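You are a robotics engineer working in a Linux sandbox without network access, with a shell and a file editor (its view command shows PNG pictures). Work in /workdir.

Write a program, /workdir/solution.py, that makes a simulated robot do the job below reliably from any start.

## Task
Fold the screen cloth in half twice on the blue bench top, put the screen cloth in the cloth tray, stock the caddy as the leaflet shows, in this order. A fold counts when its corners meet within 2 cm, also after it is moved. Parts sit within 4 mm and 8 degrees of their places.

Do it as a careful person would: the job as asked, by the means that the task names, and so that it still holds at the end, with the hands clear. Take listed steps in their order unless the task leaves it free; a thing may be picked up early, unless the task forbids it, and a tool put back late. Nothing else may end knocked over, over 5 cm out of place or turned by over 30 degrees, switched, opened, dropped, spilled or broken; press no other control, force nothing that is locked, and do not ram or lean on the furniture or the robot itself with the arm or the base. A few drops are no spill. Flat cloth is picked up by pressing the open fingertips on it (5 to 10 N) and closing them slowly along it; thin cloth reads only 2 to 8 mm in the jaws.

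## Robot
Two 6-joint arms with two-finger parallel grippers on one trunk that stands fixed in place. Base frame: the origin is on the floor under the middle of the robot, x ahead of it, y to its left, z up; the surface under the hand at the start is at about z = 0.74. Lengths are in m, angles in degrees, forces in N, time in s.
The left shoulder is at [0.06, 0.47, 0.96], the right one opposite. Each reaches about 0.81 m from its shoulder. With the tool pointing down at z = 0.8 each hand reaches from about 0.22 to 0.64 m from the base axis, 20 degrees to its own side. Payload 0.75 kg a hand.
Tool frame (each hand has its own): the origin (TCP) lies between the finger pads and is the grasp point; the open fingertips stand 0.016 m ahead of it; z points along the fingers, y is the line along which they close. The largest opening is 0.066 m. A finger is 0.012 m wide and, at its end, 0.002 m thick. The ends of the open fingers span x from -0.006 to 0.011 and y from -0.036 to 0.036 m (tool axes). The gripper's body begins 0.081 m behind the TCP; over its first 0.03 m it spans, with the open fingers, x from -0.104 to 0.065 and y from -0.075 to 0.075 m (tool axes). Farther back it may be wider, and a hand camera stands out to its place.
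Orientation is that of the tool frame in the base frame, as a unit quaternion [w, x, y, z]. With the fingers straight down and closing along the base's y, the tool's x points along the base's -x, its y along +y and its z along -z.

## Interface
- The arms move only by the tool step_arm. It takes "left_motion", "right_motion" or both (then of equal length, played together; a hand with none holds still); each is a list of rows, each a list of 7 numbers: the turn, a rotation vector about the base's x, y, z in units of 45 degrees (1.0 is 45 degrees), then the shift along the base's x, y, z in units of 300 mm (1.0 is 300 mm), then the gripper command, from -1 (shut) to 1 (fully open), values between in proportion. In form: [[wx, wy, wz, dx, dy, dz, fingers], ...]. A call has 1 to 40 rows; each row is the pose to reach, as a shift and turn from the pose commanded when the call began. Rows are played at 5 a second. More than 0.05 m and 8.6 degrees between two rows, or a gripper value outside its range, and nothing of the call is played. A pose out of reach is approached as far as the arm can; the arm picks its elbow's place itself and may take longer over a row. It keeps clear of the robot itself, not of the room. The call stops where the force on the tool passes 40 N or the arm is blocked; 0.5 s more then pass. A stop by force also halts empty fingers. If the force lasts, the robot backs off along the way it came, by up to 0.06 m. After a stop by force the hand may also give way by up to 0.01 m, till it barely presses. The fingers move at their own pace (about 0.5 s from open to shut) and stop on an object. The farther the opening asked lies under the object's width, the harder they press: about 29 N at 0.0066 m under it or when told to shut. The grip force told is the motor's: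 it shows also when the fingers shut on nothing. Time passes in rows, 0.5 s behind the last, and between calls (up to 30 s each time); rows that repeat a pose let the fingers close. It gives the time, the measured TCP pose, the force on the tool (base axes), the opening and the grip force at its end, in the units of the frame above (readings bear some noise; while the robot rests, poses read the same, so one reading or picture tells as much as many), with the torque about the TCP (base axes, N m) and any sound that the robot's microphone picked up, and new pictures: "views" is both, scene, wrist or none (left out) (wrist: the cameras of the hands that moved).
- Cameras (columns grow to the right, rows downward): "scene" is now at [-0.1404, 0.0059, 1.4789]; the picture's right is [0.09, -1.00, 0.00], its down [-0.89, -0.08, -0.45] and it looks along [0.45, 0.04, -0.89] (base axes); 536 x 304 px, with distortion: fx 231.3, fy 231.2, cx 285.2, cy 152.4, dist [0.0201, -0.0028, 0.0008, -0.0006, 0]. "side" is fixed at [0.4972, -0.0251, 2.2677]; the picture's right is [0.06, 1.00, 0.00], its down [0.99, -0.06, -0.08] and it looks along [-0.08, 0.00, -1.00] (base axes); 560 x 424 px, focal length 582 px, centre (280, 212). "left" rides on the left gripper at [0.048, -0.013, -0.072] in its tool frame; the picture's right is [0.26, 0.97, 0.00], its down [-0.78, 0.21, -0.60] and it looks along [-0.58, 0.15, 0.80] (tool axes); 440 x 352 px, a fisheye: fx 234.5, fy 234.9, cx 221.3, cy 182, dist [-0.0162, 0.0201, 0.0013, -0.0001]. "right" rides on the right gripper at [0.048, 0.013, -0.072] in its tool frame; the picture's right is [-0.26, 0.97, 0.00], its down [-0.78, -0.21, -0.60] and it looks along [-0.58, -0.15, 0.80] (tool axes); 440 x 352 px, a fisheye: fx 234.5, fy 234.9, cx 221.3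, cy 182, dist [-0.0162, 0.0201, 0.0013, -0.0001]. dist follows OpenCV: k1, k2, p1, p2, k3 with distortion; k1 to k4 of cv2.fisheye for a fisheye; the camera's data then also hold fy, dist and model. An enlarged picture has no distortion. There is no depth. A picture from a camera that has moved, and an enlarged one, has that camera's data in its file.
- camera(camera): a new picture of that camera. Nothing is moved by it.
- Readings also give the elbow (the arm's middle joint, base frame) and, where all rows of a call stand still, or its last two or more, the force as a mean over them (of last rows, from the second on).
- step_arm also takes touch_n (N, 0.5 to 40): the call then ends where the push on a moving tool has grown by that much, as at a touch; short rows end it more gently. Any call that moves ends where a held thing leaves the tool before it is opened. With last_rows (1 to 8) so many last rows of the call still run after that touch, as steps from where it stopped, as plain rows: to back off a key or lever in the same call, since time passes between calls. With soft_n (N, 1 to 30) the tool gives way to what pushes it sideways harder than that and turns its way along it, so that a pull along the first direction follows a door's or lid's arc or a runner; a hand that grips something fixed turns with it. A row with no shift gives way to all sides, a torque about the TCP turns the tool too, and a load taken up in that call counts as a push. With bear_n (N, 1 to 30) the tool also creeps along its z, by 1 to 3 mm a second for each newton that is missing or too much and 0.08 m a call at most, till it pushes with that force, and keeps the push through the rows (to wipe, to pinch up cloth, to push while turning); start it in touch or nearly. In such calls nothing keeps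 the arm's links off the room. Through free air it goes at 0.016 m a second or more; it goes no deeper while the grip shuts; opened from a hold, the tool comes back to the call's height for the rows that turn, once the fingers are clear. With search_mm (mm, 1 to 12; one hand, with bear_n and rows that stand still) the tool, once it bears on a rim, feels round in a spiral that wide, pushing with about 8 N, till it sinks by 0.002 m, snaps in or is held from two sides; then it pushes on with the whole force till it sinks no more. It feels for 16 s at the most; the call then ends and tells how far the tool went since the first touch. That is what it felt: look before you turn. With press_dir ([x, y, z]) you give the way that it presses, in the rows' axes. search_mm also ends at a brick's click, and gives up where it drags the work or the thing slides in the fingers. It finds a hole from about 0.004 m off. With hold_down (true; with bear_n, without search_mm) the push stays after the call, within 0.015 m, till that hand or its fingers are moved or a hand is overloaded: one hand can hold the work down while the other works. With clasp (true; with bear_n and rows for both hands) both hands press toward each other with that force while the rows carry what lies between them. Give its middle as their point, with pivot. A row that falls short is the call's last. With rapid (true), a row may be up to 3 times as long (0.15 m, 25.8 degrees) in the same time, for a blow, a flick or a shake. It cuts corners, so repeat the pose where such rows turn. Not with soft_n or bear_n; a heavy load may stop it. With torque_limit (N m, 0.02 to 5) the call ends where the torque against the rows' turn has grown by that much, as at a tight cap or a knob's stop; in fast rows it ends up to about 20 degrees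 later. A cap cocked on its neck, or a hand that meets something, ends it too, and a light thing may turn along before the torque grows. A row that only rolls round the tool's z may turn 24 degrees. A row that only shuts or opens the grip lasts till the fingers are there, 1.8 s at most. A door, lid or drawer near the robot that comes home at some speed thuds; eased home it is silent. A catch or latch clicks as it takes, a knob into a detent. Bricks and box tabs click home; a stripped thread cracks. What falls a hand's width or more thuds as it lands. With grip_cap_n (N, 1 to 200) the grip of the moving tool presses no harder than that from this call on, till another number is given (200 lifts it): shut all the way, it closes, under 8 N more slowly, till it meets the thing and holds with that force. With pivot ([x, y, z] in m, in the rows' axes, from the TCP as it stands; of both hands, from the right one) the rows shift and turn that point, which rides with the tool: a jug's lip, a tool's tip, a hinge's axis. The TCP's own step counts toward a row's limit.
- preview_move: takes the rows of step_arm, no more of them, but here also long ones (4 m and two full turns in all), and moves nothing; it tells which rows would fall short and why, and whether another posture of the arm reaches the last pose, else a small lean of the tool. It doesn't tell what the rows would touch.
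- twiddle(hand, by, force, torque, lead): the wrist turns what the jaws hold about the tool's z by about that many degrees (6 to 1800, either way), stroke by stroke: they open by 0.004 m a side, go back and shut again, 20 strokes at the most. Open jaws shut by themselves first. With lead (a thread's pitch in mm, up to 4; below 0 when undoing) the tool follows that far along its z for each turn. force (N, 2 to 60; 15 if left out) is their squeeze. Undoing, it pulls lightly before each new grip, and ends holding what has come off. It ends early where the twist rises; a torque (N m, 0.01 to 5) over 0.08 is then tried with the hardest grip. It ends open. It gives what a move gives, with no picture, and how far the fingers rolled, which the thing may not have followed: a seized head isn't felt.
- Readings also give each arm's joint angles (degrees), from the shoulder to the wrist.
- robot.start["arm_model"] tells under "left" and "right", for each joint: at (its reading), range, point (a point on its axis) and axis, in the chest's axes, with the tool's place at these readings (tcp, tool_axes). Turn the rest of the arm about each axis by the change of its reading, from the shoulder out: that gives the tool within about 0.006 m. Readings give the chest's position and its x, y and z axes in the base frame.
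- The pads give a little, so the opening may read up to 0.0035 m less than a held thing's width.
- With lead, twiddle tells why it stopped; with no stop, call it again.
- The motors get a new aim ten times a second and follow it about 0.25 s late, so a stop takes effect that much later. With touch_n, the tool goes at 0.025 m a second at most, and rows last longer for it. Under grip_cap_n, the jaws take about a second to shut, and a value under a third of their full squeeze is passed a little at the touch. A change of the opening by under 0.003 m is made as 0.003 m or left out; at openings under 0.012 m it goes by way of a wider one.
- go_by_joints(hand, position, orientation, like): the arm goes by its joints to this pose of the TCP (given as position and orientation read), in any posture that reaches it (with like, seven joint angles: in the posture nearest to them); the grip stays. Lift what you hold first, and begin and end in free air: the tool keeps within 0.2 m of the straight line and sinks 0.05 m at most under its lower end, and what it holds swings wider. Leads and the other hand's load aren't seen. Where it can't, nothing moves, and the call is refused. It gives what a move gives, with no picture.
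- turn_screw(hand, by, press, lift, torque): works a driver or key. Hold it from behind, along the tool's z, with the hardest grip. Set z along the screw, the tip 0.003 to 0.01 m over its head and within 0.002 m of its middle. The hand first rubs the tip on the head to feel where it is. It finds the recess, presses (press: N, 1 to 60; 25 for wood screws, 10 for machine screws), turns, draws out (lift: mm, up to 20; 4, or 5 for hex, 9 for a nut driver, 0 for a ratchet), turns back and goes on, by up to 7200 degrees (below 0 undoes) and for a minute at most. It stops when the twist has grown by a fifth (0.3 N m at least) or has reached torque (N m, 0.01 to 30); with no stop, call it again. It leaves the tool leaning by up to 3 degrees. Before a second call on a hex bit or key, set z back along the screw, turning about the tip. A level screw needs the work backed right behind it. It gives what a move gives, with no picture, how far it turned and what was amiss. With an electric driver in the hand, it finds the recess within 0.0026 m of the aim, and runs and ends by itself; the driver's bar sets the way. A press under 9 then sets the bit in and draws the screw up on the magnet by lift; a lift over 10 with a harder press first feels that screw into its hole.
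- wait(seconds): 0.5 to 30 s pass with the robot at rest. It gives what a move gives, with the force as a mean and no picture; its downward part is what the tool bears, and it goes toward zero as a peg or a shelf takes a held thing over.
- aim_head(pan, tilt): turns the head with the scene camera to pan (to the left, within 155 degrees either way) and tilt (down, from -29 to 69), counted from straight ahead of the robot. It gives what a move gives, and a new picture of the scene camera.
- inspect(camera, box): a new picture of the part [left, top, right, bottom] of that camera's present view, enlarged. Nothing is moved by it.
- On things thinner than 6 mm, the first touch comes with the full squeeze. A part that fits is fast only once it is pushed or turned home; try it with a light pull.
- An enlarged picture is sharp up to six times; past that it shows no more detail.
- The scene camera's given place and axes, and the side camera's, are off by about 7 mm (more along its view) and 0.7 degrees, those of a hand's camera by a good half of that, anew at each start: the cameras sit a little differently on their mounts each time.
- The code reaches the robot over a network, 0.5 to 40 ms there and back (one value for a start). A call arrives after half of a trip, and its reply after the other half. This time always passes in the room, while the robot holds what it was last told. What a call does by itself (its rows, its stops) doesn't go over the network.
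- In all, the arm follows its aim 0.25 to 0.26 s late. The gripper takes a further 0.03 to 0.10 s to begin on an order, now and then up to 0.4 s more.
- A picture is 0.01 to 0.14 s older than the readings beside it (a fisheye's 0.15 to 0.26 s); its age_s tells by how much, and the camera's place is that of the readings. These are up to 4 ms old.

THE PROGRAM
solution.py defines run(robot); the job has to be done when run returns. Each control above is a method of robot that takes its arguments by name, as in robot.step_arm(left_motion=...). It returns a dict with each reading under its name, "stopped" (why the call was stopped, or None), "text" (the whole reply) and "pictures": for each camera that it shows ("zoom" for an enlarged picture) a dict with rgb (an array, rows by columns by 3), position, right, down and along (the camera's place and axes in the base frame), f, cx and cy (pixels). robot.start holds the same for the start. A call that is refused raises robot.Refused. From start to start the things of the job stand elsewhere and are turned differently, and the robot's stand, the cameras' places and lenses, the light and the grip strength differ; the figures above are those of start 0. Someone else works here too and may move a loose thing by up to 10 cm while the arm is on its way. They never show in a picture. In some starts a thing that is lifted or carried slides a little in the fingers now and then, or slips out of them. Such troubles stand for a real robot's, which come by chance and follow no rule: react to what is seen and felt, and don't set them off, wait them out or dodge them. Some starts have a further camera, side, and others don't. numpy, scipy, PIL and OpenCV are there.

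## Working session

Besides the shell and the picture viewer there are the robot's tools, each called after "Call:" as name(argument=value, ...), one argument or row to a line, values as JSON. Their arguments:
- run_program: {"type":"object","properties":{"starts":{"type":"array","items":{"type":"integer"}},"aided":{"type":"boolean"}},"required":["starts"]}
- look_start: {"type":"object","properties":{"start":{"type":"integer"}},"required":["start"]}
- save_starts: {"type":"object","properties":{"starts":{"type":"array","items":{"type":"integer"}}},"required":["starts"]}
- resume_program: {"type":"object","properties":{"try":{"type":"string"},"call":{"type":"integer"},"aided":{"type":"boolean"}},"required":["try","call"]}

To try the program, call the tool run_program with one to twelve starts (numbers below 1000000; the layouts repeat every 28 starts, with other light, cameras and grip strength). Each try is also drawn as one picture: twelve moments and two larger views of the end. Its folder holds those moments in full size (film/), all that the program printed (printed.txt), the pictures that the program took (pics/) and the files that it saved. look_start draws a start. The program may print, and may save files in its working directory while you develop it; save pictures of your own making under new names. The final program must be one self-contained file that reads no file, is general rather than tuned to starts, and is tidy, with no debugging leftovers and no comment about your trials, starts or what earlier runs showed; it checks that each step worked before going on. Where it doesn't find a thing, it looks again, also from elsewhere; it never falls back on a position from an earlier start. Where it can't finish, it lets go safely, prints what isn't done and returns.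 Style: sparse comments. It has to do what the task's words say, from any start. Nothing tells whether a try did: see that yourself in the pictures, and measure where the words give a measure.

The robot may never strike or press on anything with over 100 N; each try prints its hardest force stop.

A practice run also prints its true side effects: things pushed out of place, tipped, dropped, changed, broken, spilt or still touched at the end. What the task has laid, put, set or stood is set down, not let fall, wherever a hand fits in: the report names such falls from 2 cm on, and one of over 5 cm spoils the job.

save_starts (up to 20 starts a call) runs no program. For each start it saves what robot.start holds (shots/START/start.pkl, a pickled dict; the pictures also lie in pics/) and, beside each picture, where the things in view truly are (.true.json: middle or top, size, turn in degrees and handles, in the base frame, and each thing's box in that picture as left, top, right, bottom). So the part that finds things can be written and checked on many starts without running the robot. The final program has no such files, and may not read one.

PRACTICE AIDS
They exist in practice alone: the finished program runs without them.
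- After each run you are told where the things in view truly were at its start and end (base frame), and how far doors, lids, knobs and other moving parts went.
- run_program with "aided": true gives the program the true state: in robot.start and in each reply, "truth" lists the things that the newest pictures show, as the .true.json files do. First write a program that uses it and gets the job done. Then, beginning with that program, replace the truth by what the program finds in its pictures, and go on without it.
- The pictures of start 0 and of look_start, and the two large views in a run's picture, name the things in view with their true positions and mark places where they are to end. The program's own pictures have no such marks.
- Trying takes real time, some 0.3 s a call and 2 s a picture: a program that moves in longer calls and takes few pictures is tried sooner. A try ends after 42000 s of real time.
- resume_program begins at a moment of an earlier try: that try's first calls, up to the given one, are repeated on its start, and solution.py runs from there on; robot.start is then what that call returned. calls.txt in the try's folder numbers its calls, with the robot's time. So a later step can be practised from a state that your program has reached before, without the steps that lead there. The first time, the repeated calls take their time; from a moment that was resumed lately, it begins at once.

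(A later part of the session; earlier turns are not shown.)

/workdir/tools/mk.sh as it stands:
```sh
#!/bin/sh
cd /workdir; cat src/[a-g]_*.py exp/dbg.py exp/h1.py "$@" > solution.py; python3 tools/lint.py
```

```bash
cd /workdir && cat src/f_cloth.py
```

```text
HALF = CLOTH_SIDE / 2
EASY_REACH = 0.582
SPAN = CLOTH_SIDE - 0.036
LAYING = np.array([[0.112, 0.175], [0.106, 0.150], [0.08, 0.125], [-0.005, 0.068], [-0.045, 0.036], [-0.06, 0.03]])
CREEP = 0.00013  # A pressed hand slides outward, by this much for each degree of incline.
TRAY_FLOOR = 0.004
U, V = np.eye(2)


def tip_of(pose):
    return pose[:3] + axes(pose) @ [PAD_X, 0, TIP]


def incline(pose):
    return np.degrees(np.arccos(-axes(pose)[2, 2]))


def fingers_at(arm, xy, z, heading, tilt=0.0, lean=0.0, level=0.0):
    """The pose with the fingertips at a point, z over the bench; lean tips the wrist leftward.

    For more reach it is tilted by up to level degrees more, then inclined toward the shoulder.
    """
    inward = -toward(arm.outward(xy))
    way = -np.sign(inward @ toward(heading))
    for more in np.arange(0, 60, 1.5):
        R = axes([0, 0, 0, heading, tilt + way * min(more, level), 0])
        R = turn(at(left_of(inward) * np.radians(max(0, more - level)), 0)) @ turn(at(toward(heading) * -np.radians(lean), 0)) @ R
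        tcp = at(xy, BENCH + z + 0.005 * abs(R[2, 0])) - R @ [PAD_X, 0, TIP]
        if norm(tcp - R[:, 2] * arm.hand_length - arm.shoulder) < EASY_REACH:
            break
    return pose_of(tcp, R)


def hanging(rig, frame, t, z, span=SPAN, cramped=False):
    """Both hands at the ends of the cloth's middle line, which runs along u; if cramped, the right one leans inward."""
    return {hand: fingers_at(rig.arms[hand], frame.xy(side * span / 2, t), z, frame.angle + 90 + 90 * side, -14 * (cramped and side < 0),
                             level=45 if z < 0.04 and frame.angle > 45 else 18 * (side > 0)) for hand, side in zip(HANDS, (1, -1))}


def closed_corner(rig, frame, s, t, z):
    return fingers_at(rig.arms["right"], frame.xy(s, t), z, frame.angle, lean=-26)


def open_corner(rig, frame, s, t, z, lean=0.0):
    return fingers_at(rig.arms["left"], frame.xy(s, t), z, frame.angle - 90, 22, lean, 18)


def across(rig, frame, s, t, z, lean=0.0):
    return fingers_at(rig.arms["left"], frame.xy(s, t), z, frame.angle + 90, 0, -lean, 35)


def overhead(rig, frame, s, t, z):
    """The left hand over a point, with its camera on one of the packet's open sides."""
    arm, xy = rig.arms["left"], frame.xy(s, t)
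    return fingers_at(arm, xy, z, min(frame.angle - np.array([90, 180]), key=lambda heading: abs(wrap(heading - arm.outward(xy)))))


def together(rig, stations, gaps=None, **options):
    return rig.move({hand: [station[hand] for station in stations] for hand in stations[0]}, gaps, **options)


def strip_work(rig, frame):
    """The hands' poses in making a strip and folding it: hand, opening, the incline that does no harm, poses."""
    lays = [hanging(rig, frame, t, z) for t, z in LAYING[[1, -1]]]
    return (("left", 0.04, 30, [lay["left"] for lay in lays]), ("right", 0.01, 36, [lay["right"] for lay in lays]),
            ("right", 0.02, 36, [closed_corner(rig, frame, s, -0.06, z) for s, z in ((-0.132, 0.014), (-0.08, 0.06), (0.05, 0.06))]),
            ("right", 0.05, 36, [closed_corner(rig, frame, s, -0.074, z) for s, z in ((0.088, 0.037), (0.116, 0.064))]),
            ("left", 0.04, 26, [open_corner(rig, frame, s, 0.056, z) for s, z in ((-0.133, 0), (-0.08, 0.06), (0.13, 0))]),
            ("left", 0.04, 10, [across(rig, frame, s, t, 0) for s, t in ((0.15, 0.06), (0.02, 0.01))]))


def strip_points(frame, open_edge=0.075):
    return at(frame.xy(*block([-HALF, -0.08, 0], [HALF, open_edge, 0], 0.02)[:, :2].T), CLOTH_Z)


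def strip_merit(rig, frame, solids, edge):
    """The least clearance of cloth and hands, less a toll for long reaches."""
    outline = strip_points(frame)
    room = [clearance(outline, solids) + 0.012, outline[:, 0].min() - edge + 0.015]
    if min(room) < 0.005:
        return min(room) - 1
    toll, work = 0.3 * max(0, -clearance(strip_points(frame, LAYING[0, 0] + 0.02), solids)), strip_work(rig, frame)
    for hand, gap, harmless, poses in work:
        points = swept(hand, poses, gap)
        room += [clearance(points, solids), 5 * (clearance(points, [TRUNK]) - 0.01)]
        toll += max(0, max(map(incline, poses)) - harmless) ** 2 * 3e-5 + max(0, max(map(rig.arms[hand].stretch, poses)) - EASY_REACH)
    return min(*room, 0.02) - toll - 4e-5 * work[0][3][-1][5] ** 2


def plan_strip(rig, near, solids, edge):
    def merit(place):
        return strip_merit(rig, Frame(place[:2], place[2]), solids, edge)
    places = block([0.4, near[1] - 0.06, 0], [0.49, near[1] + 0.09, 0], 0.03)
    found = [max((place + [0, 0, angle] for place in places), key=merit) for angle in (0, 15)]
    for step in (0.015, 0.008, 0.004):
        changes = block([-1] * 3, [1] * 3, 1) * [step, step, 400 * step]
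        found = [max(place + changes, key=merit) for place in found]
    best = max(found, key=merit)
    return Frame(best[:2], best[2]), merit(best)


def middle_line(corners):
    """The line to fold along, u pointing to the left, and its length."""
    left, right = corners[:2].mean(0), corners[2:].mean(0)
    return Frame((left + right) / 2 - 0.001 * left_of(unit(left - right)), bearing(left - right)), norm(left - right)


def pinch_points(rig, line, length, cramped):
    return swept("right", [hanging(rig, line, 0, z, length - 0.036, cramped)["right"] for z in (0, 0.03, 0.06)], 0.04)


def find_snag(rig, bench, line, length):
    """Where along the cloth's right edge the caddy stands on it or cramps the hand; None if it is clear of both."""
    caddy, along = caddy_at(bench.caddy), np.linspace(-HALF, HALF, 61)
    room = caddy.distance(at(line.xy(-HALF, along), CLOTH_Z))
    if min(room.min(), clearance(pinch_points(rig, line, length, False), [caddy])) > 0.003:
        return None
    if clearance(pinch_points(rig, line, length, True), [caddy]) < -0.003:
        raise Failed("the caddy stands too far on the cloth")
    return along[room.argmin()]


def make_room(rig, bench, line, length, cramped):
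    """Plans where the strip will lie; None if things stood in the way and had to be set aside."""
    pinch = pinch_points(rig, line, length, cramped)
    spread = at(line.xy(*block([-HALF, -HALF, 0], [HALF, HALF, 0], 0.005)[:, :2].T), CLOTH_Z)
    blocking = [part for part, foot in bench.parts.items() if clearance(pinch, part.solids(foot)) < 0.009]
    others = [Backdrop(rig.whole)] + [caddy_at(bench.caddy + [*0.02 * (line.u + line.v), 0])] * cramped
    frame, merit = plan_strip(rig, line.origin, bench.solids(blocking) + others, bench.edge)
    if merit < 0.0065:
        frame, merit = plan_strip(rig, line.origin, bench.solids(PARTS) + others, bench.edge)
    needed = np.vstack([pinch, strip_points(frame)] + [swept(hand, poses, gap) for hand, gap, _, poses in strip_work(rig, frame)])
    blocking = [part for part, foot in bench.parts.items() if clearance(needed, part.solids(foot)) < 0.004 or part in blocking]
    note("plan", frame.origin * 1000, frame.angle, merit * 1000, [part.name for part in blocking])
    for part in blocking:
        Errand(bench, part).persist(Errand.set_aside, np.vstack([needed, spread]))
    return None if blocking else frame


def rim_in(view, frame, ground=blue, height=0.0):
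    points, normals = rim_on_bench(view, *cloth_rim(view, ground), CLOTH_Z + height)
    return frame.local(points), spun(normals, -frame.angle)


def edge_near(rim, place, out, width=0.025):
    """How far the rim that faces the way out lies beyond a place; None if it is not seen."""
    points, normals = rim
    beyond, aside = (points - place) @ out, cross2(points - place, np.array(out))
    good = (normals @ out > 0.75) & (np.abs(aside) < width) & (np.abs(beyond) < 0.05)
    return np.median(beyond[good]) if good.sum() > 5 else None


def corner_near(rim, place, along):
    """The open corner near a place, at the end of the cloth that faces the way along; None if it is not seen."""
    corner = np.array(place, float)
    for _ in range(2):
        end, side = edge_near(rim, corner - 0.022 * V, along, 0.018), edge_near(rim, corner - 0.025 * along, V, 0.02)
        corner += (end or 0) * along + (side or 0) * V
    return None if end is None or side is None else corner


def touch_down(rig, poses, gap, force):
    go(rig, {hand: [raised(pose, 0.028), raised(pose, 0.008)] for hand, pose in poses.items()}, dict.fromkeys(poses, gap), pace=0.008)
    return rig.press(poses, force)


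def pinch_line(rig, line, length, cramped, gap=0.04, force=8, slack=0.01):
    """Pinches the cloth near both ends of a line and lifts it a little; gives the span to carry it by."""
    poses, empty = hanging(rig, line, 0, 0.001, length - 0.036, cramped), HANDS
    lifts = [(0.005, 0.4 * slack)] + [(0.012, 0), (0.025, 0)] * (not cramped)
    for hand, pose in poses.items():
        pose[:2] -= CREEP * incline(pose) * toward(rig.arms[hand].outward(pose))
    for _ in range(4):
        touch_down(rig, {hand: poses[hand] for hand in empty}, gap, force)
        note("down", *[line.local(tip_of(rig.pose(hand))) * 1000 - [side * (length - 0.036) * 500, 0] for hand, side in zip(HANDS, (1, -1))])
        for hand in empty:
            for rows in (6, 2, 1):
                if rig.gap(hand) > gap / 2:
                    rig.press({hand: poses[hand]}, force - 1)
                if rig.grip({hand: 0.0}, rows=rows, rest=2, grip_cap_n=20):
                    break
        note("pinch", [rig.gap(hand) for hand in HANDS], *[line.local(tip_of(rig.pose(hand))) * 1000 - [side * (length - 0.036) * 500, 0] for hand, side in zip(HANDS, (1, -1))], poses["right"][4], (tip_of(rig.pose("right"))[2] - BENCH) * 1000)
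        if min(map(rig.gap, HANDS)) > 0.001:
            span = norm(tip_of(rig.pose("left")) - tip_of(rig.pose("right"))) - slack
            together(rig, [hanging(rig, line, 0, z, span + more, cramped) for z, more in lifts], pace=0.008)
            if min(map(rig.gap, HANDS)) > 0.001:
                return span
            together(rig, [hanging(rig, line, 0, 0.005, span + slack, cramped)], pace=0.008)
        empty = [hand for hand in HANDS if rig.gap(hand) <= 0.001]
        go(rig, {hand: raised(poses[hand], 0.02) for hand in empty}, dict.fromkeys(empty, gap), pace=0.008, grip_cap_n=200)
    raise Failed("the cloth could not be pinched")


def draw_free(rig, line, span, snag):
    """Draws the held cloth off the caddy and gives its new middle line. A caught edge yields only to a slow, steady pull."""
    beyond = block([-span / 2 - 0.044, snag - 0.03, 0], [-span / 2 - 0.038, snag + 0.03, 0], 0.002)[:, :2]
    for _ in range(21):
        line = Frame(line.xy(0.003), line.angle)
        together(rig, [hanging(rig, line, 0, 0.006, span, True)], pace=0.002)
        rig.take(rig.robot.wait(seconds=6))
        if min(map(rig.gap, HANDS)) < 0.001:
            break
        view = rig.wrist("right")
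        bare = sample(blue(view.rgb).astype(np.float32), view.pixel(at(line.xy(*beyond.T), BENCH))).mean()
        note("drawn", float(bare * 100), line.local(tip_of(rig.pose("right"))) * 1000, rig.reading["right_force"], rig.robot.T["cleaning caddy"]["centre"], rig.robot.T["cleaning caddy"]["yaw"])
        if bare > 0.9:
            return line
    raise Failed("the cloth is caught under the caddy")


def take_cloth(rig, bench):
    """Gets hold of the spread cloth by its middle line; gives that line, the span and the place for the strip."""
    for _ in range(5):
        scene = see_cloth(rig)
        line, length = middle_line(corners_in(rig, scene))
        snag = find_snag(rig, bench, line, length)
        cramped = snag is not None
        frame = make_room(rig, bench, line, length, cramped)
        if frame is None:
            park(rig, "right")
            continue
        together(rig, [hanging(rig, line, 0, 0.16, CLOTH_SIDE)], dict.fromkeys(HANDS, 0.04), rest=2)
        if not has_moved(rig, scene, rig.zoom(around(line.origin, 0.25))):
            for hand in HANDS:
                match_rim(rig, rig.wrist(hand), scene)
            line, length = middle_line(corners_in(rig, scene))
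            together(rig, [hanging(rig, line, 0, z, length - 0.036, cramped) for z in (0.12, 0.035)], pace=0.02)
            if not has_moved(rig, scene, rig.zoom(around(line.origin, 0.25))):
                span = pinch_line(rig, line, length, cramped)
                return draw_free(rig, line, span, snag) if cramped else line, span, frame
        park(rig, *HANDS)
        bench.see_tray()
        bench.survey()
        park(rig, "right")
    raise Failed("the cloth does not stay in its place")


def lay_strip(rig, line, span, frame):
    """Lets the cloth hang in half, turns it and lays it down; the right hand keeps its hold."""
    top, over = LAYING[0, 1], Frame(frame.xy(0, LAYING[0, 0]), frame.angle)
    together(rig, [hanging(rig, line, 0, z, span) for z in (0.045, 0.1, top)], pace=0.015)
    together(rig, [hanging(rig, between(line, over, k), 0, top, span) for k in np.linspace(0.125, 1, 8)], pace=0.02, rest=6)
    note("hang", over)
    stations = [hanging(rig, frame, t, z, span) for t, z in LAYING[1:]]
    t, z = LAYING[-1]
    stations[-1]["right"] = closed_corner(rig, frame, -span / 2, t, z)
    together(rig, stations, pace=0.012)
    note("laid", [rig.gap(hand) for hand in HANDS])
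    rig.grip({"left": 0.03}, rows=2, rest=1, grip_cap_n=200)
    rig.move({"left": raised(rig.pose("left"), 0.04), "right": closed_corner(rig, frame, -span / 2, t, 0.013)}, pace=0.008)
    go(rig, {"left": [hanging(rig, frame, 0.12, 0.15, 0.2)["left"], open_corner(rig, frame, -0.07, 0.17, 0.16)]})


def close_by(rig, way, gap, shift, roll=0.0, lead=0.0, force=20, till=0.0, head_start=0.0):
    """Closes the left hand while it moves along way, so that its rear finger pushes the cloth's edge."""
    steps = [[0, 0, 0, *at(way * head_start * part, 0), gap] for part in (0.5, 1, 1) if head_start]
    for part in np.r_[np.linspace(0.1, 1, 10), 1, 1]:
        tip, ahead = at(-left_of(way), 0) * roll * part, head_start + shift * part + lead * min(1, 3 * part)
        steps.append([*tip, *(at(way * ahead, 0) + np.cross(np.radians(tip), TIP * UP)), gap + (till - gap) * part])
    if not rig.push({"left": steps}, grip_cap_n=force):
        rig.grip({"left": till}, rest=2)


def straddle(rig, frame, posture, edge, t, out, gap, lean, force, outside=0.005):
    """Sets the left hand down with one finger on the cloth and the other just beyond its end, which faces out along u."""
    s = edge + out * (outside - gap / 2)
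    for _ in range(3):
        touch_down(rig, {"left": posture(rig, frame, s, t, 0.002, out * lean)}, gap, force)
        rig.grip({"left": gap}, rest=1)
        pose = rig.pose("left")
        finger = max((frame.local(pose[:3] + axes(pose) @ [0.008, side * rig.gap("left") / 2, TIP]) for side in (-1, 1)), key=lambda at_: out * at_[0])
        beyond = edge_near(rim_in(rig.wrist("left"), frame), finger, out * U, 0.02)
        note("land", (finger - [edge, t]) * 1000, beyond and beyond * 1000, (tip_of(pose)[2] - BENCH) * 1000, pose[5])
        if beyond is None or abs(beyond + outside) < 0.0055:
< truncated lines 277-289 >
...000, float(lower[1] * 1000))
    return corner, np.clip(0.0097 - lower[1], 0.0135, 0.02)


def pinch_open_corner(rig, frame, end, t, gap, loose=0.013, light=0.005):
    """Pinches both layers at the strip's near end with the left hand, and lifts them; gives the place of the hold.

    The grip is light at first, since a firm one on the bench draws the top layer askew.
    """
    slant = Frame(frame.xy(end, t), frame.angle + 5)
    straddle(rig, slant, open_corner, 0.0, 0.0, -1, gap, 2.7, 8)
    close_by(rig, slant.u, gap, (gap - loose) / 2 - 0.002, till=loose, head_start=0.006)
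    note("cloth", frame, "f1", rig.gap("left") * 1000)
    pose = raised(rig.pose("left"), 0.003)
    rig.move({"left": pose}, pace=0.002)
    rig.move({"left": pose + [*0.004 * frame.u, 0, 0, 0, 0]}, {"left": light}, pace=0.002, rest=5, grip_cap_n=4)
    note("closed", rig.gap("left") * 1000)
    if rig.gap("left") > 0.0083:
        rig.grip({"left": light}, rest=3, grip_cap_n=20)
        note("firm", rig.gap("left") * 1000)
    if rig.gap("left") > 0.0083:
        rig.grip({"left": rig.gap("left") + 0.006}, rest=1)
        rig.grip({"left": 0.0}, rest=2, grip_cap_n=200)
        note("again", rig.gap("left") * 1000)
    s = frame.local(tip_of(rig.pose("left")))[0] - 0.005
    for _ in range(3):
        if rig.move({"left": open_corner(rig, frame, s + 0.014, t, 0.028)}, pace=0.01):
            break
    rig.grip({"left": 0.0}, rest=4, grip_cap_n=20)
    note("lifted", rig.gap("left") * 1000)
    return np.array([s, t])


def at_corners(rig, frame, holds, z):
    return {"left": open_corner(rig, frame, *holds[0], z), "right": closed_corner(rig, frame, *holds[1], z)}


def raise_end(rig, frame, corner):
    """Raises the strip's near end by both corners; gives the open corner and the places of the two holds as they lay."""
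    held = np.array([frame.local(tip_of(rig.pose("right")))[0], LAYING[-1, 0]])
    corner, inset = see_near_corner(rig, frame, corner)
    for gap in (0.04, 0.04, 0.042, 0.04, 0.038, 0.042):
        hold = pinch_open_corner(rig, frame, *corner - inset * V, gap)
        holds = np.array([hold, held + 0.003 * V])
        if 0.0015 < rig.gap("left") < 0.009:
            low, high = (at_corners(rig, frame, holds + s * U, z) for s, z in ((0.014, 0.03), (0.05, 0.06)))
            together(rig, [low, high], pace=0.01, rest=2)
            view, bared = rig.wrist("left"), corner + block([0.04, -0.05, 0], [0.06, -0.025, 0], 0.003)[:, :2]
            left_lying = sample(yellow(view.rgb).astype(np.float32), view.pixel(at(frame.xy(*bared.T), CLOTH_Z))).mean()
            note("cloth", frame, "take", rig.gap("left") * 1000, float(left_lying))
            if left_lying < 0.4:
                return corner, holds
            together(rig, [low], pace=0.01)
        rig.move({"left": open_corner(rig, frame, *hold + 0.003 * U, 0.008), "right": closed_corner(rig, frame, *held, 0.013)}, pace=0.008)
        rig.move({"left": open_corner(rig, frame, *hold - 0.012 * U, 0.008)}, {"left": gap}, pace=0.004, grip_cap_n=200)
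        note("cloth", frame, "f1", 0.0)
        corner, _ = see_near_corner(rig, frame, corner)
    raise Failed("the strip's end could not be pinched")


def clings(view):
    """Whether a hand camera shows cloth right beside one of the open pads."""
    (p, R), cloth = view.tool, yellow(view.rgb).astype(np.float32)
    beside = block([PAD_X, view.gap / 2 - 0.005, 0.002], [PAD_X, view.gap / 2 - 0.002, 0.01], 0.001)
    note("cling", *[float(sample(cloth, view.pixel(p + beside * [1, side, 1] @ R.T)).mean()) for side in (-1, 1)])
    return any(sample(cloth, view.pixel(p + beside * [1, side, 1] @ R.T)).mean() > 0.5 for side in (-1, 1))


def free_right_hand(rig, frame):
    """Opens it and draws it off the cloth. Cloth that clings to a pad lets go after a light squeeze while it is slack."""
    s, t = frame.local(tip_of(rig.pose("right")))
    rig.move({"right": closed_corner(rig, frame, s, t, 0.028)}, {"right": 0.01}, pace=0.006, grip_cap_n=200)
    for force in (3, 3, 10, 3, 200, 3):
        go(rig, {"right": closed_corner(rig, frame, s, t - 0.012, 0.038)}, {"right": 0.05}, pace=0.006)
        go(rig, {"right": closed_corner(rig, frame, s + 0.028, t - 0.012, 0.065)}, pace=0.012, rest=2)
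        if not clings(rig.wrist("right")):
            return
        go(rig, {"right": closed_corner(rig, frame, s + 0.018, t - 0.004, 0.048)}, {"right": 0.024}, pace=0.006)
        for squeeze in (200, force):
            rig.grip({"right": 0.004 * (squeeze != force)}, rest=2, grip_cap_n=squeeze)
            rig.grip({"right": 0.03}, rest=2, grip_cap_n=200)
            note("look", "right")
    raise Failed("the cloth clings to the right hand")


def let_flap_go(rig, frame):
    """The right hand lets go while the left still holds; then the left unrolls the hem."""
    free_right_hand(rig, frame)
    s, t = frame.local(tip_of(rig.pose("left")))
    for ahead, z, pace in ((0.015, 0.012, 0.004), (0.046, 0.012, 0.006), (0.05, 0.055, 0.015)):
        rig.move({"left": open_corner(rig, frame, s + ahead, t, z)}, {"left": 0.03}, pace=pace, grip_cap_n=200)
    go(rig, {"right": [rig.pose("right") + [*-0.02 * frame.v, 0.07, 0, 0, 0], PARK["right"]]})


def fold_strip(rig, frame):
    """Takes the strip's near end by both corners and lays it on the far end; gives the packet's open corner."""
    rim = rim_in(rig.zoom(around(frame.origin, 0.2)), frame)
    near, far = (corner_near(rim, [way * HALF, 0.07], way * U) for way in (-1, 1))
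    note("cloth", frame, "f1", near, far, [edge_near(rim, [s, -0.075], -V, 0.03) for s in (-0.05, 0.11)])
    if near is None or far is None:
        raise Failed("the folded strip is not to be seen")
    note("save", "strip", None, frame, near)
    near, holds = raise_end(rig, frame, near)
    length, aside = far[0] - holds[1, 0], far[1] - near[1]
    together(rig, [at_corners(rig, frame, holds + [length - s, aside * share], z)
                   for s, z, share in ((0.19, 0.078, 0.3), (0.153, 0.088, 0.6), (0.115, 0.072, 0.9))], pace=0.012, rest=2)
    seen = corner_near(rim_in(rig.wrist("left"), frame), far, U)
    note("cloth", frame, "far", far, seen)
    if seen is not None:
        far = seen - [0, max(0, seen[1] - far[1] - 0.003) / 2]
    hem = 0.0315 if rig.gap("left") > 0.0035 else 0.036
    # The right hand stays behind, or its stiff hem would push the flap too far.
    ends = np.c_[far[0] - hem - np.array([0, 0.028]), holds[:, 1] + far[1] - near[1] - 0.002]
    together(rig, [at_corners(rig, frame, ends - s * U, z) for s, z in ((0.046, 0.062), (0.018, 0.034), (0.003, 0.015))], pace=0.012)
    rig.move({"left": open_corner(rig, frame, *ends[0], 0.012)}, pace=0.004)
    note("cloth", frame, "held", frame.local(tip_of(rig.pose("left"))) - far)
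    let_flap_go(rig, frame)
    return far


def flatten(rig, frame, floor, corner, sweep=0.0):
    """Presses down a corner that curls up, after a low sweep toward it."""
    def finger(back, height):
        return overhead(rig, frame, *(corner - 0.004 - back * np.array([1, 0.4])), floor + height)
    go(rig, {"left": finger(sweep, 0.05)}, {"left": 0.0})
    go(rig, {"left": [finger(sweep, 0.028), finger(0.9 * sweep, 0.014), finger(0, 0.011)]}, pace=0.006)
    rig.press({"left": finger(0, 0.005)}, 4)
    go(rig, {"left": raised(rig.pose("left"), 0.04)}, pace=0.012)
    note("cloth", frame, "tap")


def trailing(packet, goal, share):
    """The packet's frame on its way to the goal, drawn crease first, so that its open end follows without skidding."""
    ahead, aside = goal.local(packet.xy(0.074)) - [0.074, 0]
    points = np.array([packet.xy(0.074), packet.xy(0.074 - max(0.06, 0.85 * aside)), goal.xy(0.074 + min(ahead, 0.18)), goal.xy(0.074)])
    while len(points) > 2:
        points = points[:-1] + share * np.diff(points, axis=0)
    way = points[0] - points[1]
    return Frame(points[0] - share * way - 0.074 * unit(way), bearing(way))


def take_packet(rig, packet, gap=0.04, t=0.009):
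    """Grips the packet by its last crease; False if it is not there."""
    go(rig, {"left": across(rig, packet, -0.064, t, 0.06)}, {"left": gap}, rest=2)
    rim = rim_in(rig.wrist("left"), packet)
    beyond = edge_near(rim, [-0.072, t], -U, 0.02)
    note("crease", beyond and beyond * 1000)
    if beyond is None or abs(beyond) > 0.025:
        return False
    straddle(rig, packet, across, -0.072 - beyond, t, -1, gap, 5, 5, 0.009)
    note("cloth", packet, "land")
    close_by(rig, packet.u, gap, 0.02, 1, 0.006, 10)
    return rig.gap("left") > 0.002


def draw_packet(rig, packet, goal):
    """Draws the held packet to the goal and lets it go; gives its frame as far as it got."""
    hold = packet.local(tip_of(rig.pose("left")))
    note("cloth", packet, "hold", hold, rig.gap("left") * 1000)
    frames = [trailing(packet, goal, share) for share in np.linspace(0, 1, 21)]
    gone = np.cumsum(norm(np.diff([f.xy(*hold) for f in frames], axis=0)))
    heights = np.minimum(np.interp(gone, [0, 0.015, 0.04, 0.1, 0.2], [0.008, 0.025, 0.037, 0.046, 0.052]),
                         np.interp(gone[-1] - gone, [0, 0.04, 0.08], [0.021, 0.043, 0.052]))
    poses = [across(rig, f, hold[0] + 0.4 * max(0, z - 0.02), hold[1], z, min(38, 12 + 1200 * way)) for f, way, z in zip(frames[1:], gone, heights)]
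    for stretch in (poses[:9], poses[9:]):
        rig.move({"left": stretch}, pace=0.012)
        if rig.gap("left") < 0.001:
            return min(frames, key=lambda frame: norm(frame.xy(*hold) - tip_of(rig.pose("left"))[:2]))
    note("cloth", goal, "down", rig.gap("left") * 1000)
    rig.grip({"left": 0.02}, rows=2, rest=1, grip_cap_n=200)
    go(rig, {"left": [across(rig, goal, hold[0] - s, hold[1], z, 38) for s, z in ((0.022, 0.028), (0.035, 0.07))]}, {"left": 0.036}, pace=0.008)
    return goal


def put_in_tray(rig, bench, packet):
    """Gives the packet's frame once it is seen to lie in the tray."""
    for _ in range(5):
        park(rig, "left")
        bench.see_tray()
        packet = see_packet(rig, packet)
        if np.abs(bench.tray.local(packet.origin)).max() < 0.04:
            return packet
        go(rig, {"left": across(rig, packet, -0.064, 0.02, 0.15)}, {"left": 0.04}, grip_cap_n=200)
        if take_packet(rig, packet):
            packet = draw_packet(rig, packet, Frame(bench.tray.xy(0, 0.014), bench.tray.angle - 90))
        else:
            rig.grip({"left": 0.04}, rest=1, grip_cap_n=200)
    raise Failed("the folded cloth could not be brought into the tray")


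def layer_corners(view, frame, z, corner, depth, step=0.00025):
    """How far the whole cloth reaches near a corner, and its top layer, which ends at the first sharp line.

    A line that lies deeper than depth inside the cloth's end is taken for a ridge.
    """
    places = corner + np.stack(np.meshgrid(*[np.arange(-0.05, 0.03, step)] * 2), -1)
    rgb = sample(view.rgb, view.pixel(at(frame.xy(places[..., 0], places[..., 1]), BENCH + z)))
    light, cloth, sharp = np.log(rgb[..., :2].sum(-1) + 20), grown(grown(yellow(blur(rgb, 2)), -2), 2), 0
    for angle in range(0, 180, 12):
        a, b = np.moveaxis(spun(np.stack(np.meshgrid(*[np.arange(-14, 15)] * 2), -1), angle), -1, 0)
        kernel = a * np.exp(-a * a / 3.5 - b * b / 72)
        sharp = np.maximum(sharp, np.abs(cv2.filter2D(light - blur(light, 5), -1, 2 * kernel / np.abs(kernel).sum())))
    if cloth.mean() < 0.03:
        return None
    reach = places.sum(-1)
    rim = places[cloth & (reach > reach[cloth].max() - 0.014)].max(0) - 0.001
    plain = (sharp < max(0.025, 3 * np.median(sharp[cloth]))) | (places < rim - [depth, 0.028]).all(-1)
    top = places[grown(largest(grown(cloth & plain, -5)), 5)]
    return rim, top[top.sum(1).argmax()] + 0.0025


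def see_corners(rig, frame, floor, corner, depth):
    """The packet's open corner and that of its top layer, seen from outside."""
    for _ in range(3):
        s, t = frame.local(frame.xy(*corner + 0.028) + 0.048 * toward(overhead(rig, frame, *corner, 0)[3]))
        go(rig, {"left": overhead(rig, frame, s, t, floor + 0.062)}, {"left": FULL_GAP}, rest=2)
        view = rig.wrist("left")
        pixels = view.pixel(at(frame.xy(*around(corner - 0.01, 0.04)[:, :2].T), BENCH + floor + 0.014)).clip(0, view.size - 1)
        found = layer_corners(rig.wrist("left", np.r_[pixels.min(0), pixels.max(0)]), frame, floor + 0.014, corner, depth)
        if found is not None and np.abs(found[0] - corner).max() < 0.022:
            return found
        corner = corner - 0.03 if found is None else found[0]
    raise Failed("the folded cloth's corner is not to be seen")


def draw_top(rig, frame, floor, corner, top):
    """Pinches the top layer alone at its corner and lays that on the others, following them as they slide."""
    def fingers(s, t, z):
        return {"left": across(rig, frame, s, t - 0.022, floor + z, 2)}
    gap = 0.038
    s, t = top[0] + 0.004 - gap / 2, top[1]
    go(rig, fingers(s, t, 0.05), {"left": gap})
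    touch_down(rig, fingers(s, t, 0.004), gap, 3)
    close_by(rig, -frame.u, gap, 0.018)
    rig.move(fingers(frame.local(tip_of(rig.pose("left")))[0], t, 0.022), pace=0.005)
    note("cloth", frame, "pinched", rig.gap("left") * 1000)
    for z in (0.02, 0.018, 0.011):
        slid = edge_near(rim_in(rig.wrist("left"), frame, pale if floor else blue, floor + 0.004), corner - 0.036 * V, U, 0.014)
        s, t = corner[0] - 0.031 + (slid or 0), corner[1] - 0.002
        note("cloth", frame, "slid", [-0.003, slid])
        rig.move(fingers(s, t, z), pace=0.005)
    rig.move(fingers(s + 0.012, t, 0.012), {"left": 0.024}, pace=0.003, grip_cap_n=200)
    together(rig, [fingers(s + 0.022, t, 0.013), fingers(s + 0.022, t, 0.05)], pace=0.006)


def even_up(rig, frame, floor, corner, overhang=None):
    """Lays the top layer's corner flat on the others; gives the open corner and its overhang.

    The third layer may overhang the lower two and hide them; where that is not given, corner tells where they end.
    """
    depth = HALF
    rim, top = see_corners(rig, frame, floor, corner, depth)
    note("cloth", frame, "first", rim, top - rim)
    for sweep, limit, last in ((0, 0.0135 if floor else 0.016, False), (0.03, 0.018, False), (0.03, 0.024, True)):
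        flatten(rig, frame, floor, top, sweep)
        rim, top = see_corners(rig, frame, floor, rim, depth)
        if overhang is None:
            overhang = np.clip(rim[0] - corner[0], 0, 0.014)
        goal = rim - [0.7 * overhang, 0.005]
        note("cloth", frame, "seen", rim, top - rim, overhang * 1000, norm(top - goal) * 1000)
        if norm(top - goal) < limit:
            return rim, overhang
        if last:
            raise Failed("the folded cloth's corners do not meet")
        draw_top(rig, frame, floor, goal, top)
        depth = max(rim[0] - top[0], 0.016) + 0.004
        rim, top = see_corners(rig, frame, floor, rim, depth)
        note("cloth", frame, "drawn", rim, top - rim)
```

```bash
cd /workdir && sh tools/mk.sh exp/e51.py && cat exp/e51.py && cat exp/dbg.py && cat tools/final.py
```

```text
_dc=do_cloth
def do_cloth(rig,bench,undone):
    try: _dc(rig,bench,undone)
    except Failed as e: note("FAILED",e)
    undone[:]=['x']; raise Failed('end')
import os,time,pickle
np.set_printoptions(precision=4,suppress=True,linewidth=200)
_LOG=open('log.txt','w',buffering=1)
def log(*a): print(*a,file=_LOG)
START=int(os.getcwd().split('start')[-1].split('_')[0]); K=START//28
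class Spy:
    def __init__(s,rb): s.rb=rb; s.start=rb.start; s.Refused=rb.Refused; s.T={t['name']:t for t in rb.start.get('truth',[])}; s.T0=dict(s.T); s.n=0
    def __getattr__(s,n):
        def f(**k):
            r=getattr(s.rb,n)(**k); s.n+=1
            for t in r.get('truth',[]) or []:
                o=s.T.get(t['name']); key='centre' if 'centre' in t else 'top'
                if o and key in t and t['name']!='screen cloth' and abs(o[key][2]-t[key][2])<0.002 and abs(t[key][2]-s.T0.get(t['name'],o)[key][2])<0.002 and np.hypot(*(np.array(o[key])-t[key])[:2])>0.008: log('MOVED call',s.n,t['name'],o[key],t[key])
                if o and t['name']=='screen cloth' and min(o['lies_open'],t['lies_open'])>0.95 and np.hypot(*(np.array(o[key])-t[key])[:2])>0.008: log('MOVED call',s.n,t['name'],o[key],t[key])
                s.T[t['name']]=t
            if r.get('stopped'): log('STOP call',s.n,r['stopped'])
            elif n=='step_arm' and any(w in r['text'] for w in('short','reach','could not','limit')): log('SHORT call',s.n,[l[max(0,max(l.find(w) for w in('short','reach','limit'))-100):][:200] for l in r['text'].split('\n') if any(w in l for w in('short','reach','could not','limit'))][0][-200:])
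            return r
        return f
def st(rig,tag,*hs):
    for h in hs or HANDS: log(tag,'#',rig.robot.n,h,rig.pose(h).round(3),'gap',rig.gap(h),'F',rig.reading[h+'_force'],rig.reading[h+'_grip_force'])
def tc(rig): return np.array(rig.robot.T['screen cloth']['own_corners'])

import glob,re,sys
src=''.join(open(f).read() for f in sorted(glob.glob('/workdir/src/[a-g]_*.py')))
src=''.join(l for l in src.splitlines(True) if not re.match(r'\s*note\(',l))
open(sys.argv[1] if len(sys.argv)>1 else '/workdir/solution.py','w').write(src)
```

Call:
run_program(
  starts=[473,501,585,613,221,193],
  aided=true,
)

```text
start 473: the program ran to its end; ended at 278 s after 119 calls; force stops 0; side effects: none; picture: runs/321_start473/film.png
truly, at the start (base frame, m): screen cloth middle [0.437, 0.023, 0.741], its own corners [[0.287, 0.172, 0.741], [0.287, -0.126, 0.741], [0.586, -0.121, 0.742], [0.584, 0.168, 0.741]], 99% lying open; blue bench top top [0.535, 0.025, 0.74], turned -90.0 degrees; cloth tray inside top [0.385, 0.36, 0.744], turned -90.0 degrees; cleaning caddy middle [0.483, -0.249, 0.754], turned 74.0 degrees; solvent bottle middle [0.263, -0.158, 0.793], turned -45.0 degrees; screen spray middle [0.26, -0.321, 0.794], turned 25.0 degrees; finger cot tube middle [0.355, -0.44, 0.775], turned -103.0 degrees; air blower middle [0.24, -0.394, 0.794], turned 101.0 degrees; swab tube middle [0.279, -0.258, 0.783], turned -22.0 degrees; lens brush middle [0.348, -0.358, 0.78], turned 124.0 degrees; inspection torch middle [0.37, -0.501, 0.782], turned 43.0 degrees; sticker tub middle [0.337, -0.151, 0.769], turned 112.0 degrees; leaflet middle [0.746, -0.27, 0.873], turned -92.0 degrees
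truly, at the end (base frame, m): screen cloth middle [0.439, 0.077, 0.743], its own corners [[0.3, 0.22, 0.741], [0.333, -0.076, 0.741], [0.559, -0.075, 0.744], [0.571, 0.22, 0.741]], 85% lying open; blue bench top top [0.535, 0.025, 0.74], turned -90.0 degrees; cloth tray inside top [0.385, 0.36, 0.744], turned -90.0 degrees; cleaning caddy middle [0.468, -0.181, 0.754], turned 74.0 degrees; solvent bottle middle [0.263, -0.158, 0.793], turned -45.0 degrees; screen spray middle [0.26, -0.321, 0.794], turned 25.0 degrees; finger cot tube middle [0.355, -0.44, 0.775], turned -103.0 degrees; air blower middle [0.24, -0.394, 0.794], turned 101.0 degrees; swab tube middle [0.279, -0.258, 0.783], turned -22.0 degrees; lens brush middle [0.348, -0.358, 0.78], turned 124.0 degrees; inspection torch middle [0.37, -0.501, 0.782], turned 43.0 degrees; sticker tub middle [0.337, -0.151, 0.769], turned 112.0 degrees; cloth tray middle [0.385, 0.36, 0.752], turned -90.0 degrees; red lead middle [0.342, -0.915, 0.742]
Stopped: end. Not done: x.

start 501: the program ran to its end; ended at 393 s after 232 calls; force stops 0; side effects: none; picture: runs/321_start501/film.png
truly, at the start (base frame, m): screen cloth middle [0.437, 0.023, 0.741], its own corners [[0.287, 0.172, 0.741], [0.287, -0.126, 0.741], [0.586, -0.121, 0.742], [0.584, 0.168, 0.741]], 99% lying open; blue bench top top [0.535, 0.025, 0.74], turned -90.0 degrees; cloth tray inside top [0.385, 0.36, 0.744], turned -90.0 degrees; cleaning caddy middle [0.483, -0.25, 0.754], turned 74.0 degrees; solvent bottle middle [0.263, -0.158, 0.793], turned -45.0 degrees; screen spray middle [0.259, -0.321, 0.794], turned 25.0 degrees; finger cot tube middle [0.354, -0.44, 0.775], turned -103.0 degrees; air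 blower middle [0.24, -0.394, 0.794], turned 101.0 degrees; swab tube middle [0.278, -0.258, 0.783], turned -22.0 degrees; lens brush middle [0.348, -0.358, 0.78], turned 124.0 degrees; inspection torch middle [0.37, -0.501, 0.782], turned 43.0 degrees; sticker tub middle [0.337, -0.151, 0.769], turned 112.0 degrees; leaflet middle [0.746, -0.27, 0.873], turned -92.0 degrees; cloth tray middle [0.385, 0.36, 0.752], turned -90.0 degrees
truly, at the end (base frame, m): screen cloth middle [0.385, 0.375, 0.749], its own corners [[0.453, 0.307, 0.745], [0.469, 0.303, 0.745], [0.469, 0.319, 0.749], [0.429, 0.302, 0.745]], 28% lying open; blue bench top top [0.535, 0.025, 0.74], turned -90.0 degrees; cloth tray inside top [0.385, 0.36, 0.744], turned -90.0 degrees; cleaning caddy middle [0.474, -0.233, 0.754], turned 77.0 degrees; solvent bottle middle [0.263, -0.158, 0.793], turned -45.0 degrees; screen spray middle [0.259, -0.321, 0.794], turned 25.0 degrees; finger cot tube middle [0.354, -0.44, 0.775], turned -103.0 degrees; air blower middle [0.24, -0.394, 0.794], turned 101.0 degrees; swab tube middle [0.278, -0.258, 0.783], turned -22.0 degrees; lens brush middle [0.348, -0.358, 0.78], turned 124.0 degrees; inspection torch middle [0.37, -0.501, 0.782], turned 43.0 degrees; sticker tub middle [0.337, -0.151, 0.769], turned 112.0 degrees; cloth tray middle [0.385, 0.36, 0.752], turned -90.0 degrees; red lead middle [0.342, -0.915, 0.742]; red power plug middle [0.49, -0.88, 0.745], turned -90.0 degrees
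Stopped: end. Not done: x.

start 585: the program ran to its end; ended at 525 s after 337 calls; force stops 0; side effects: none; picture: runs/321_start585/film.png
truly, at the start (base frame, m): screen cloth middle [0.437, 0.023, 0.741], its own corners [[0.287, 0.172, 0.741], [0.287, -0.126, 0.741], [0.586, -0.121, 0.742], [0.584, 0.168, 0.741]], 99% lying open; blue bench top top [0.535, 0.025, 0.74], turned -90.0 degrees; cloth tray inside top [0.385, 0.36, 0.744], turned -90.0 degrees; cleaning caddy middle [0.483, -0.249, 0.754], turned 74.0 degrees; solvent bottle middle [0.263, -0.158, 0.793], turned -45.0 degrees; screen spray middle [0.26, -0.321, 0.794], turned 25.0 degrees; finger cot tube middle [0.355, -0.44, 0.775], turned -103.0 degrees; air blower middle [0.24, -0.394, 0.794], turned 101.0 degrees; swab tube middle [0.279, -0.258, 0.783], turned -22.0 degrees; lens brush middle [0.348, -0.358, 0.78], turned 124.0 degrees; inspection torch middle [0.37, -0.501, 0.782], turned 43.0 degrees; sticker tub middle [0.337, -0.151, 0.769], turned 112.0 degrees; leaflet middle [0.746, -0.27, 0.873], turned -92.0 degrees; cloth tray middle [0.385, 0.36, 0.752], turned -90.0 degrees
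truly, at the end (base frame, m): screen cloth middle [0.377, 0.369, 0.748], its own corners [[0.454, 0.314, 0.745], [0.47, 0.319, 0.745], [0.468, 0.325, 0.75], [0.443, 0.313, 0.745]], 27% lying open; blue bench top top [0.535, 0.025, 0.74], turned -90.0 degrees; cloth tray inside top [0.385, 0.36, 0.744], turned -90.0 degrees; cleaning caddy middle [0.473, -0.229, 0.754], turned 77.0 degrees; solvent bottle middle [0.263, -0.158, 0.793], turned -45.0 degrees; screen spray middle [0.26, -0.321, 0.794], turned 25.0 degrees; finger cot tube middle [0.355, -0.44, 0.775], turned -103.0 degrees; air blower middle [0.24, -0.394, 0.794], turned 101.0 degrees; swab tube middle [0.279, -0.258, 0.783], turned -22.0 degrees; lens brush middle [0.348, -0.358, 0.78], turned 124.0 degrees; inspection torch middle [0.37, -0.501, 0.782], turned 43.0 degrees; sticker tub middle [0.337, -0.151, 0.769], turned 112.0 degrees; cloth tray middle [0.385, 0.36, 0.752], turned -90.0 degrees; red lead middle [0.342, -0.915, 0.742]; red power plug middle [0.49, -0.88, 0.745], turned -90.0 degrees
Stopped: end. Not done: x.

start 613: the program ran to its end; ended at 392 s after 242 calls; force stops 0; side effects: none; picture: runs/321_start613/film.png
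truly, at the start (base frame, m): screen cloth middle [0.437, 0.023, 0.741], its own corners [[0.287, 0.172, 0.741], [0.287, -0.126, 0.741], [0.586, -0.121, 0.742], [0.584, 0.168, 0.741]], 99% lying open; blue bench top top [0.535, 0.025, 0.74], turned -90.0 degrees; cloth tray inside top [0.385, 0.36, 0.744], turned -90.0 degrees; cleaning caddy middle [0.483, -0.25, 0.754], turned 74.0 degrees; solvent bottle middle [0.263, -0.158, 0.793], turned -45.0 degrees; screen spray middle [0.259, -0.321, 0.794], turned 25.0 degrees; finger cot tube middle [0.354, -0.44, 0.775], turned -103.0 degrees; air blower middle [0.24, -0.394, 0.794], turned 101.0 degrees; swab tube middle [0.278, -0.258, 0.783], turned -22.0 degrees; lens brush middle [0.348, -0.358, 0.78], turned 124.0 degrees; inspection torch middle [0.37, -0.501, 0.782], turned 43.0 degrees; sticker tub middle [0.337, -0.151, 0.769], turned 112.0 degrees; leaflet middle [0.746, -0.27, 0.873], turned -92.0 degrees
truly, at the end (base frame, m): screen cloth middle [0.391, 0.368, 0.749], its own corners [[0.467, 0.322, 0.763], [0.452, 0.328, 0.755], [0.48, 0.328, 0.756], [0.481, 0.314, 0.746]], 27% lying open; blue bench top top [0.535, 0.025, 0.74], turned -90.0 degrees; cloth tray inside top [0.385, 0.36, 0.744], turned -90.0 degrees; cleaning caddy middle [0.477, -0.233, 0.754], turned 76.0 degrees; solvent bottle middle [0.263, -0.158, 0.793], turned -45.0 degrees; screen spray middle [0.259, -0.321, 0.794], turned 25.0 degrees; finger cot tube middle [0.354, -0.44, 0.775], turned -103.0 degrees; air blower middle [0.24, -0.394, 0.794], turned 101.0 degrees; swab tube middle [0.278, -0.258, 0.783], turned -22.0 degrees; lens brush middle [0.348, -0.358, 0.78], turned 124.0 degrees; inspection torch middle [0.37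, -0.501, 0.782], turned 43.0 degrees; sticker tub middle [0.337, -0.151, 0.769], turned 112.0 degrees; cloth tray middle [0.385, 0.36, 0.752], turned -90.0 degrees; red lead middle [0.342, -0.915, 0.742]; red power plug middle [0.49, -0.88, 0.745], turned -90.0 degrees
Stopped: end. Not done: x.

start 221: the program ran to its end; ended at 363 s after 206 calls; force stops 0; side effects: none; picture: runs/321_start221/film.png
truly, at the start (base frame, m): screen cloth middle [0.437, 0.023, 0.741], its own corners [[0.287, 0.172, 0.741], [0.287, -0.126, 0.741], [0.586, -0.121, 0.742], [0.584, 0.168, 0.741]], 99% lying open; blue bench top top [0.535, 0.025, 0.74], turned -90.0 degrees; cloth tray inside top [0.385, 0.36, 0.744], turned -90.0 degrees; cleaning caddy middle [0.483, -0.25, 0.754], turned 74.0 degrees; solvent bottle middle [0.263, -0.158, 0.793], turned -45.0 degrees; screen spray middle [0.259, -0.321, 0.794], turned 25.0 degrees; finger cot tube middle [0.354, -0.44, 0.775], turned -103.0 degrees; air blower middle [0.24, -0.394, 0.794], turned 101.0 degrees; swab tube middle [0.278, -0.258, 0.783], turned -22.0 degrees; lens brush middle [0.348, -0.358, 0.78], turned 124.0 degrees; inspection torch middle [0.37, -0.501, 0.782], turned 43.0 degrees; sticker tub middle [0.337, -0.151, 0.769], turned 112.0 degrees; leaflet middle [0.746, -0.27, 0.873], turned -92.0 degrees; cloth tray middle [0.385, 0.36, 0.752], turned -90.0 degrees
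truly, at the end (base frame, m): screen cloth middle [0.379, 0.38, 0.748], its own corners [[0.448, 0.307, 0.747], [0.445, 0.305, 0.756], [0.445, 0.313, 0.76], [0.444, 0.311, 0.745]], 26% lying open; blue bench top top [0.535, 0.025, 0.74], turned -90.0 degrees; cloth tray inside top [0.385, 0.36, 0.744], turned -90.0 degrees; cleaning caddy middle [0.473, -0.231, 0.754], turned 77.0 degrees; solvent bottle middle [0.263, -0.158, 0.793], turned -45.0 degrees; screen spray middle [0.259, -0.321, 0.794], turned 25.0 degrees; finger cot tube middle [0.354, -0.44, 0.775], turned -103.0 degrees; air blower middle [0.24, -0.394, 0.794], turned 101.0 degrees; swab tube middle [0.278, -0.258, 0.783], turned -22.0 degrees; lens brush middle [0.348, -0.358, 0.78], turned 124.0 degrees; inspection torch middle [0.37, -0.501, 0.782], turned 43.0 degrees; sticker tub middle [0.337, -0.151, 0.769], turned 112.0 degrees; cloth tray middle [0.385, 0.36, 0.752], turned -90.0 degrees; red lead middle [0.342, -0.915, 0.742]; red power plug middle [0.49, -0.88, 0.745], turned -90.0 degrees
Stopped: end. Not done: x.

start 193: the program ran to its end; ended at 264 s after 117 calls; force stops 0; side effects: none; picture: runs/321_start193/film.png
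truly, at the start (base frame, m): screen cloth middle [0.437, 0.023, 0.741], its own corners [[0.287, 0.172, 0.741], [0.287, -0.126, 0.741], [0.586, -0.121, 0.742], [0.584, 0.168, 0.741]], 99% lying open; blue bench top top [0.535, 0.025, 0.74], turned -90.0 degrees; cloth tray inside top [0.385, 0.36, 0.744], turned -90.0 degrees; cleaning caddy middle [0.483, -0.249, 0.754], turned 74.0 degrees; solvent bottle middle [0.263, -0.158, 0.793], turned -45.0 degrees; screen spray middle [0.26, -0.321, 0.794], turned 25.0 degrees; finger cot tube middle [0.355, -0.44, 0.775], turned -103.0 degrees; air blower middle [0.24, -0.394, 0.794], turned 101.0 degrees; swab tube middle [0.279, -0.258, 0.783], turned -22.0 degrees; lens brush middle [0.348, -0.358, 0.78], turned 124.0 degrees; inspection torch middle [0.37, -0.501, 0.782], turned 43.0 degrees; sticker tub middle [0.337, -0.151, 0.769], turned 112.0 degrees; cloth tray middle [0.385, 0.36, 0.752], turned -90.0 degrees; leaflet middle [0.746, -0.27, 0.873], turned -92.0 degrees
truly, at the end (base frame, m): screen cloth middle [0.435, 0.079, 0.742], its own corners [[0.3, 0.227, 0.741], [0.309, -0.071, 0.741], [0.56, -0.074, 0.742], [0.568, 0.222, 0.741]], 89% lying open; blue bench top top [0.535, 0.025, 0.74], turned -90.0 degrees; cloth tray inside top [0.385, 0.36, 0.744], turned -90.0 degrees; cleaning caddy middle [0.466, -0.192, 0.754], turned 76.0 degrees; solvent bottle middle [0.263, -0.158, 0.793], turned -45.0 degrees; screen spray middle [0.26, -0.321, 0.794], turned 25.0 degrees; finger cot tube middle [0.355, -0.44, 0.775], turned -103.0 degrees; air blower middle [0.24, -0.394, 0.794], turned 101.0 degrees; swab tube middle [0.279, -0.258, 0.783], turned -22.0 degrees; lens brush middle [0.348, -0.358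, 0.78], turned 124.0 degrees; inspection torch middle [0.37, -0.501, 0.782], turned 43.0 degrees; sticker tub middle [0.337, -0.151, 0.769], turned 112.0 degrees; cloth tray middle [0.385, 0.36, 0.752], turned -90.0 degrees; red lead middle [0.342, -0.915, 0.742]
Stopped: end. Not done: x.
```

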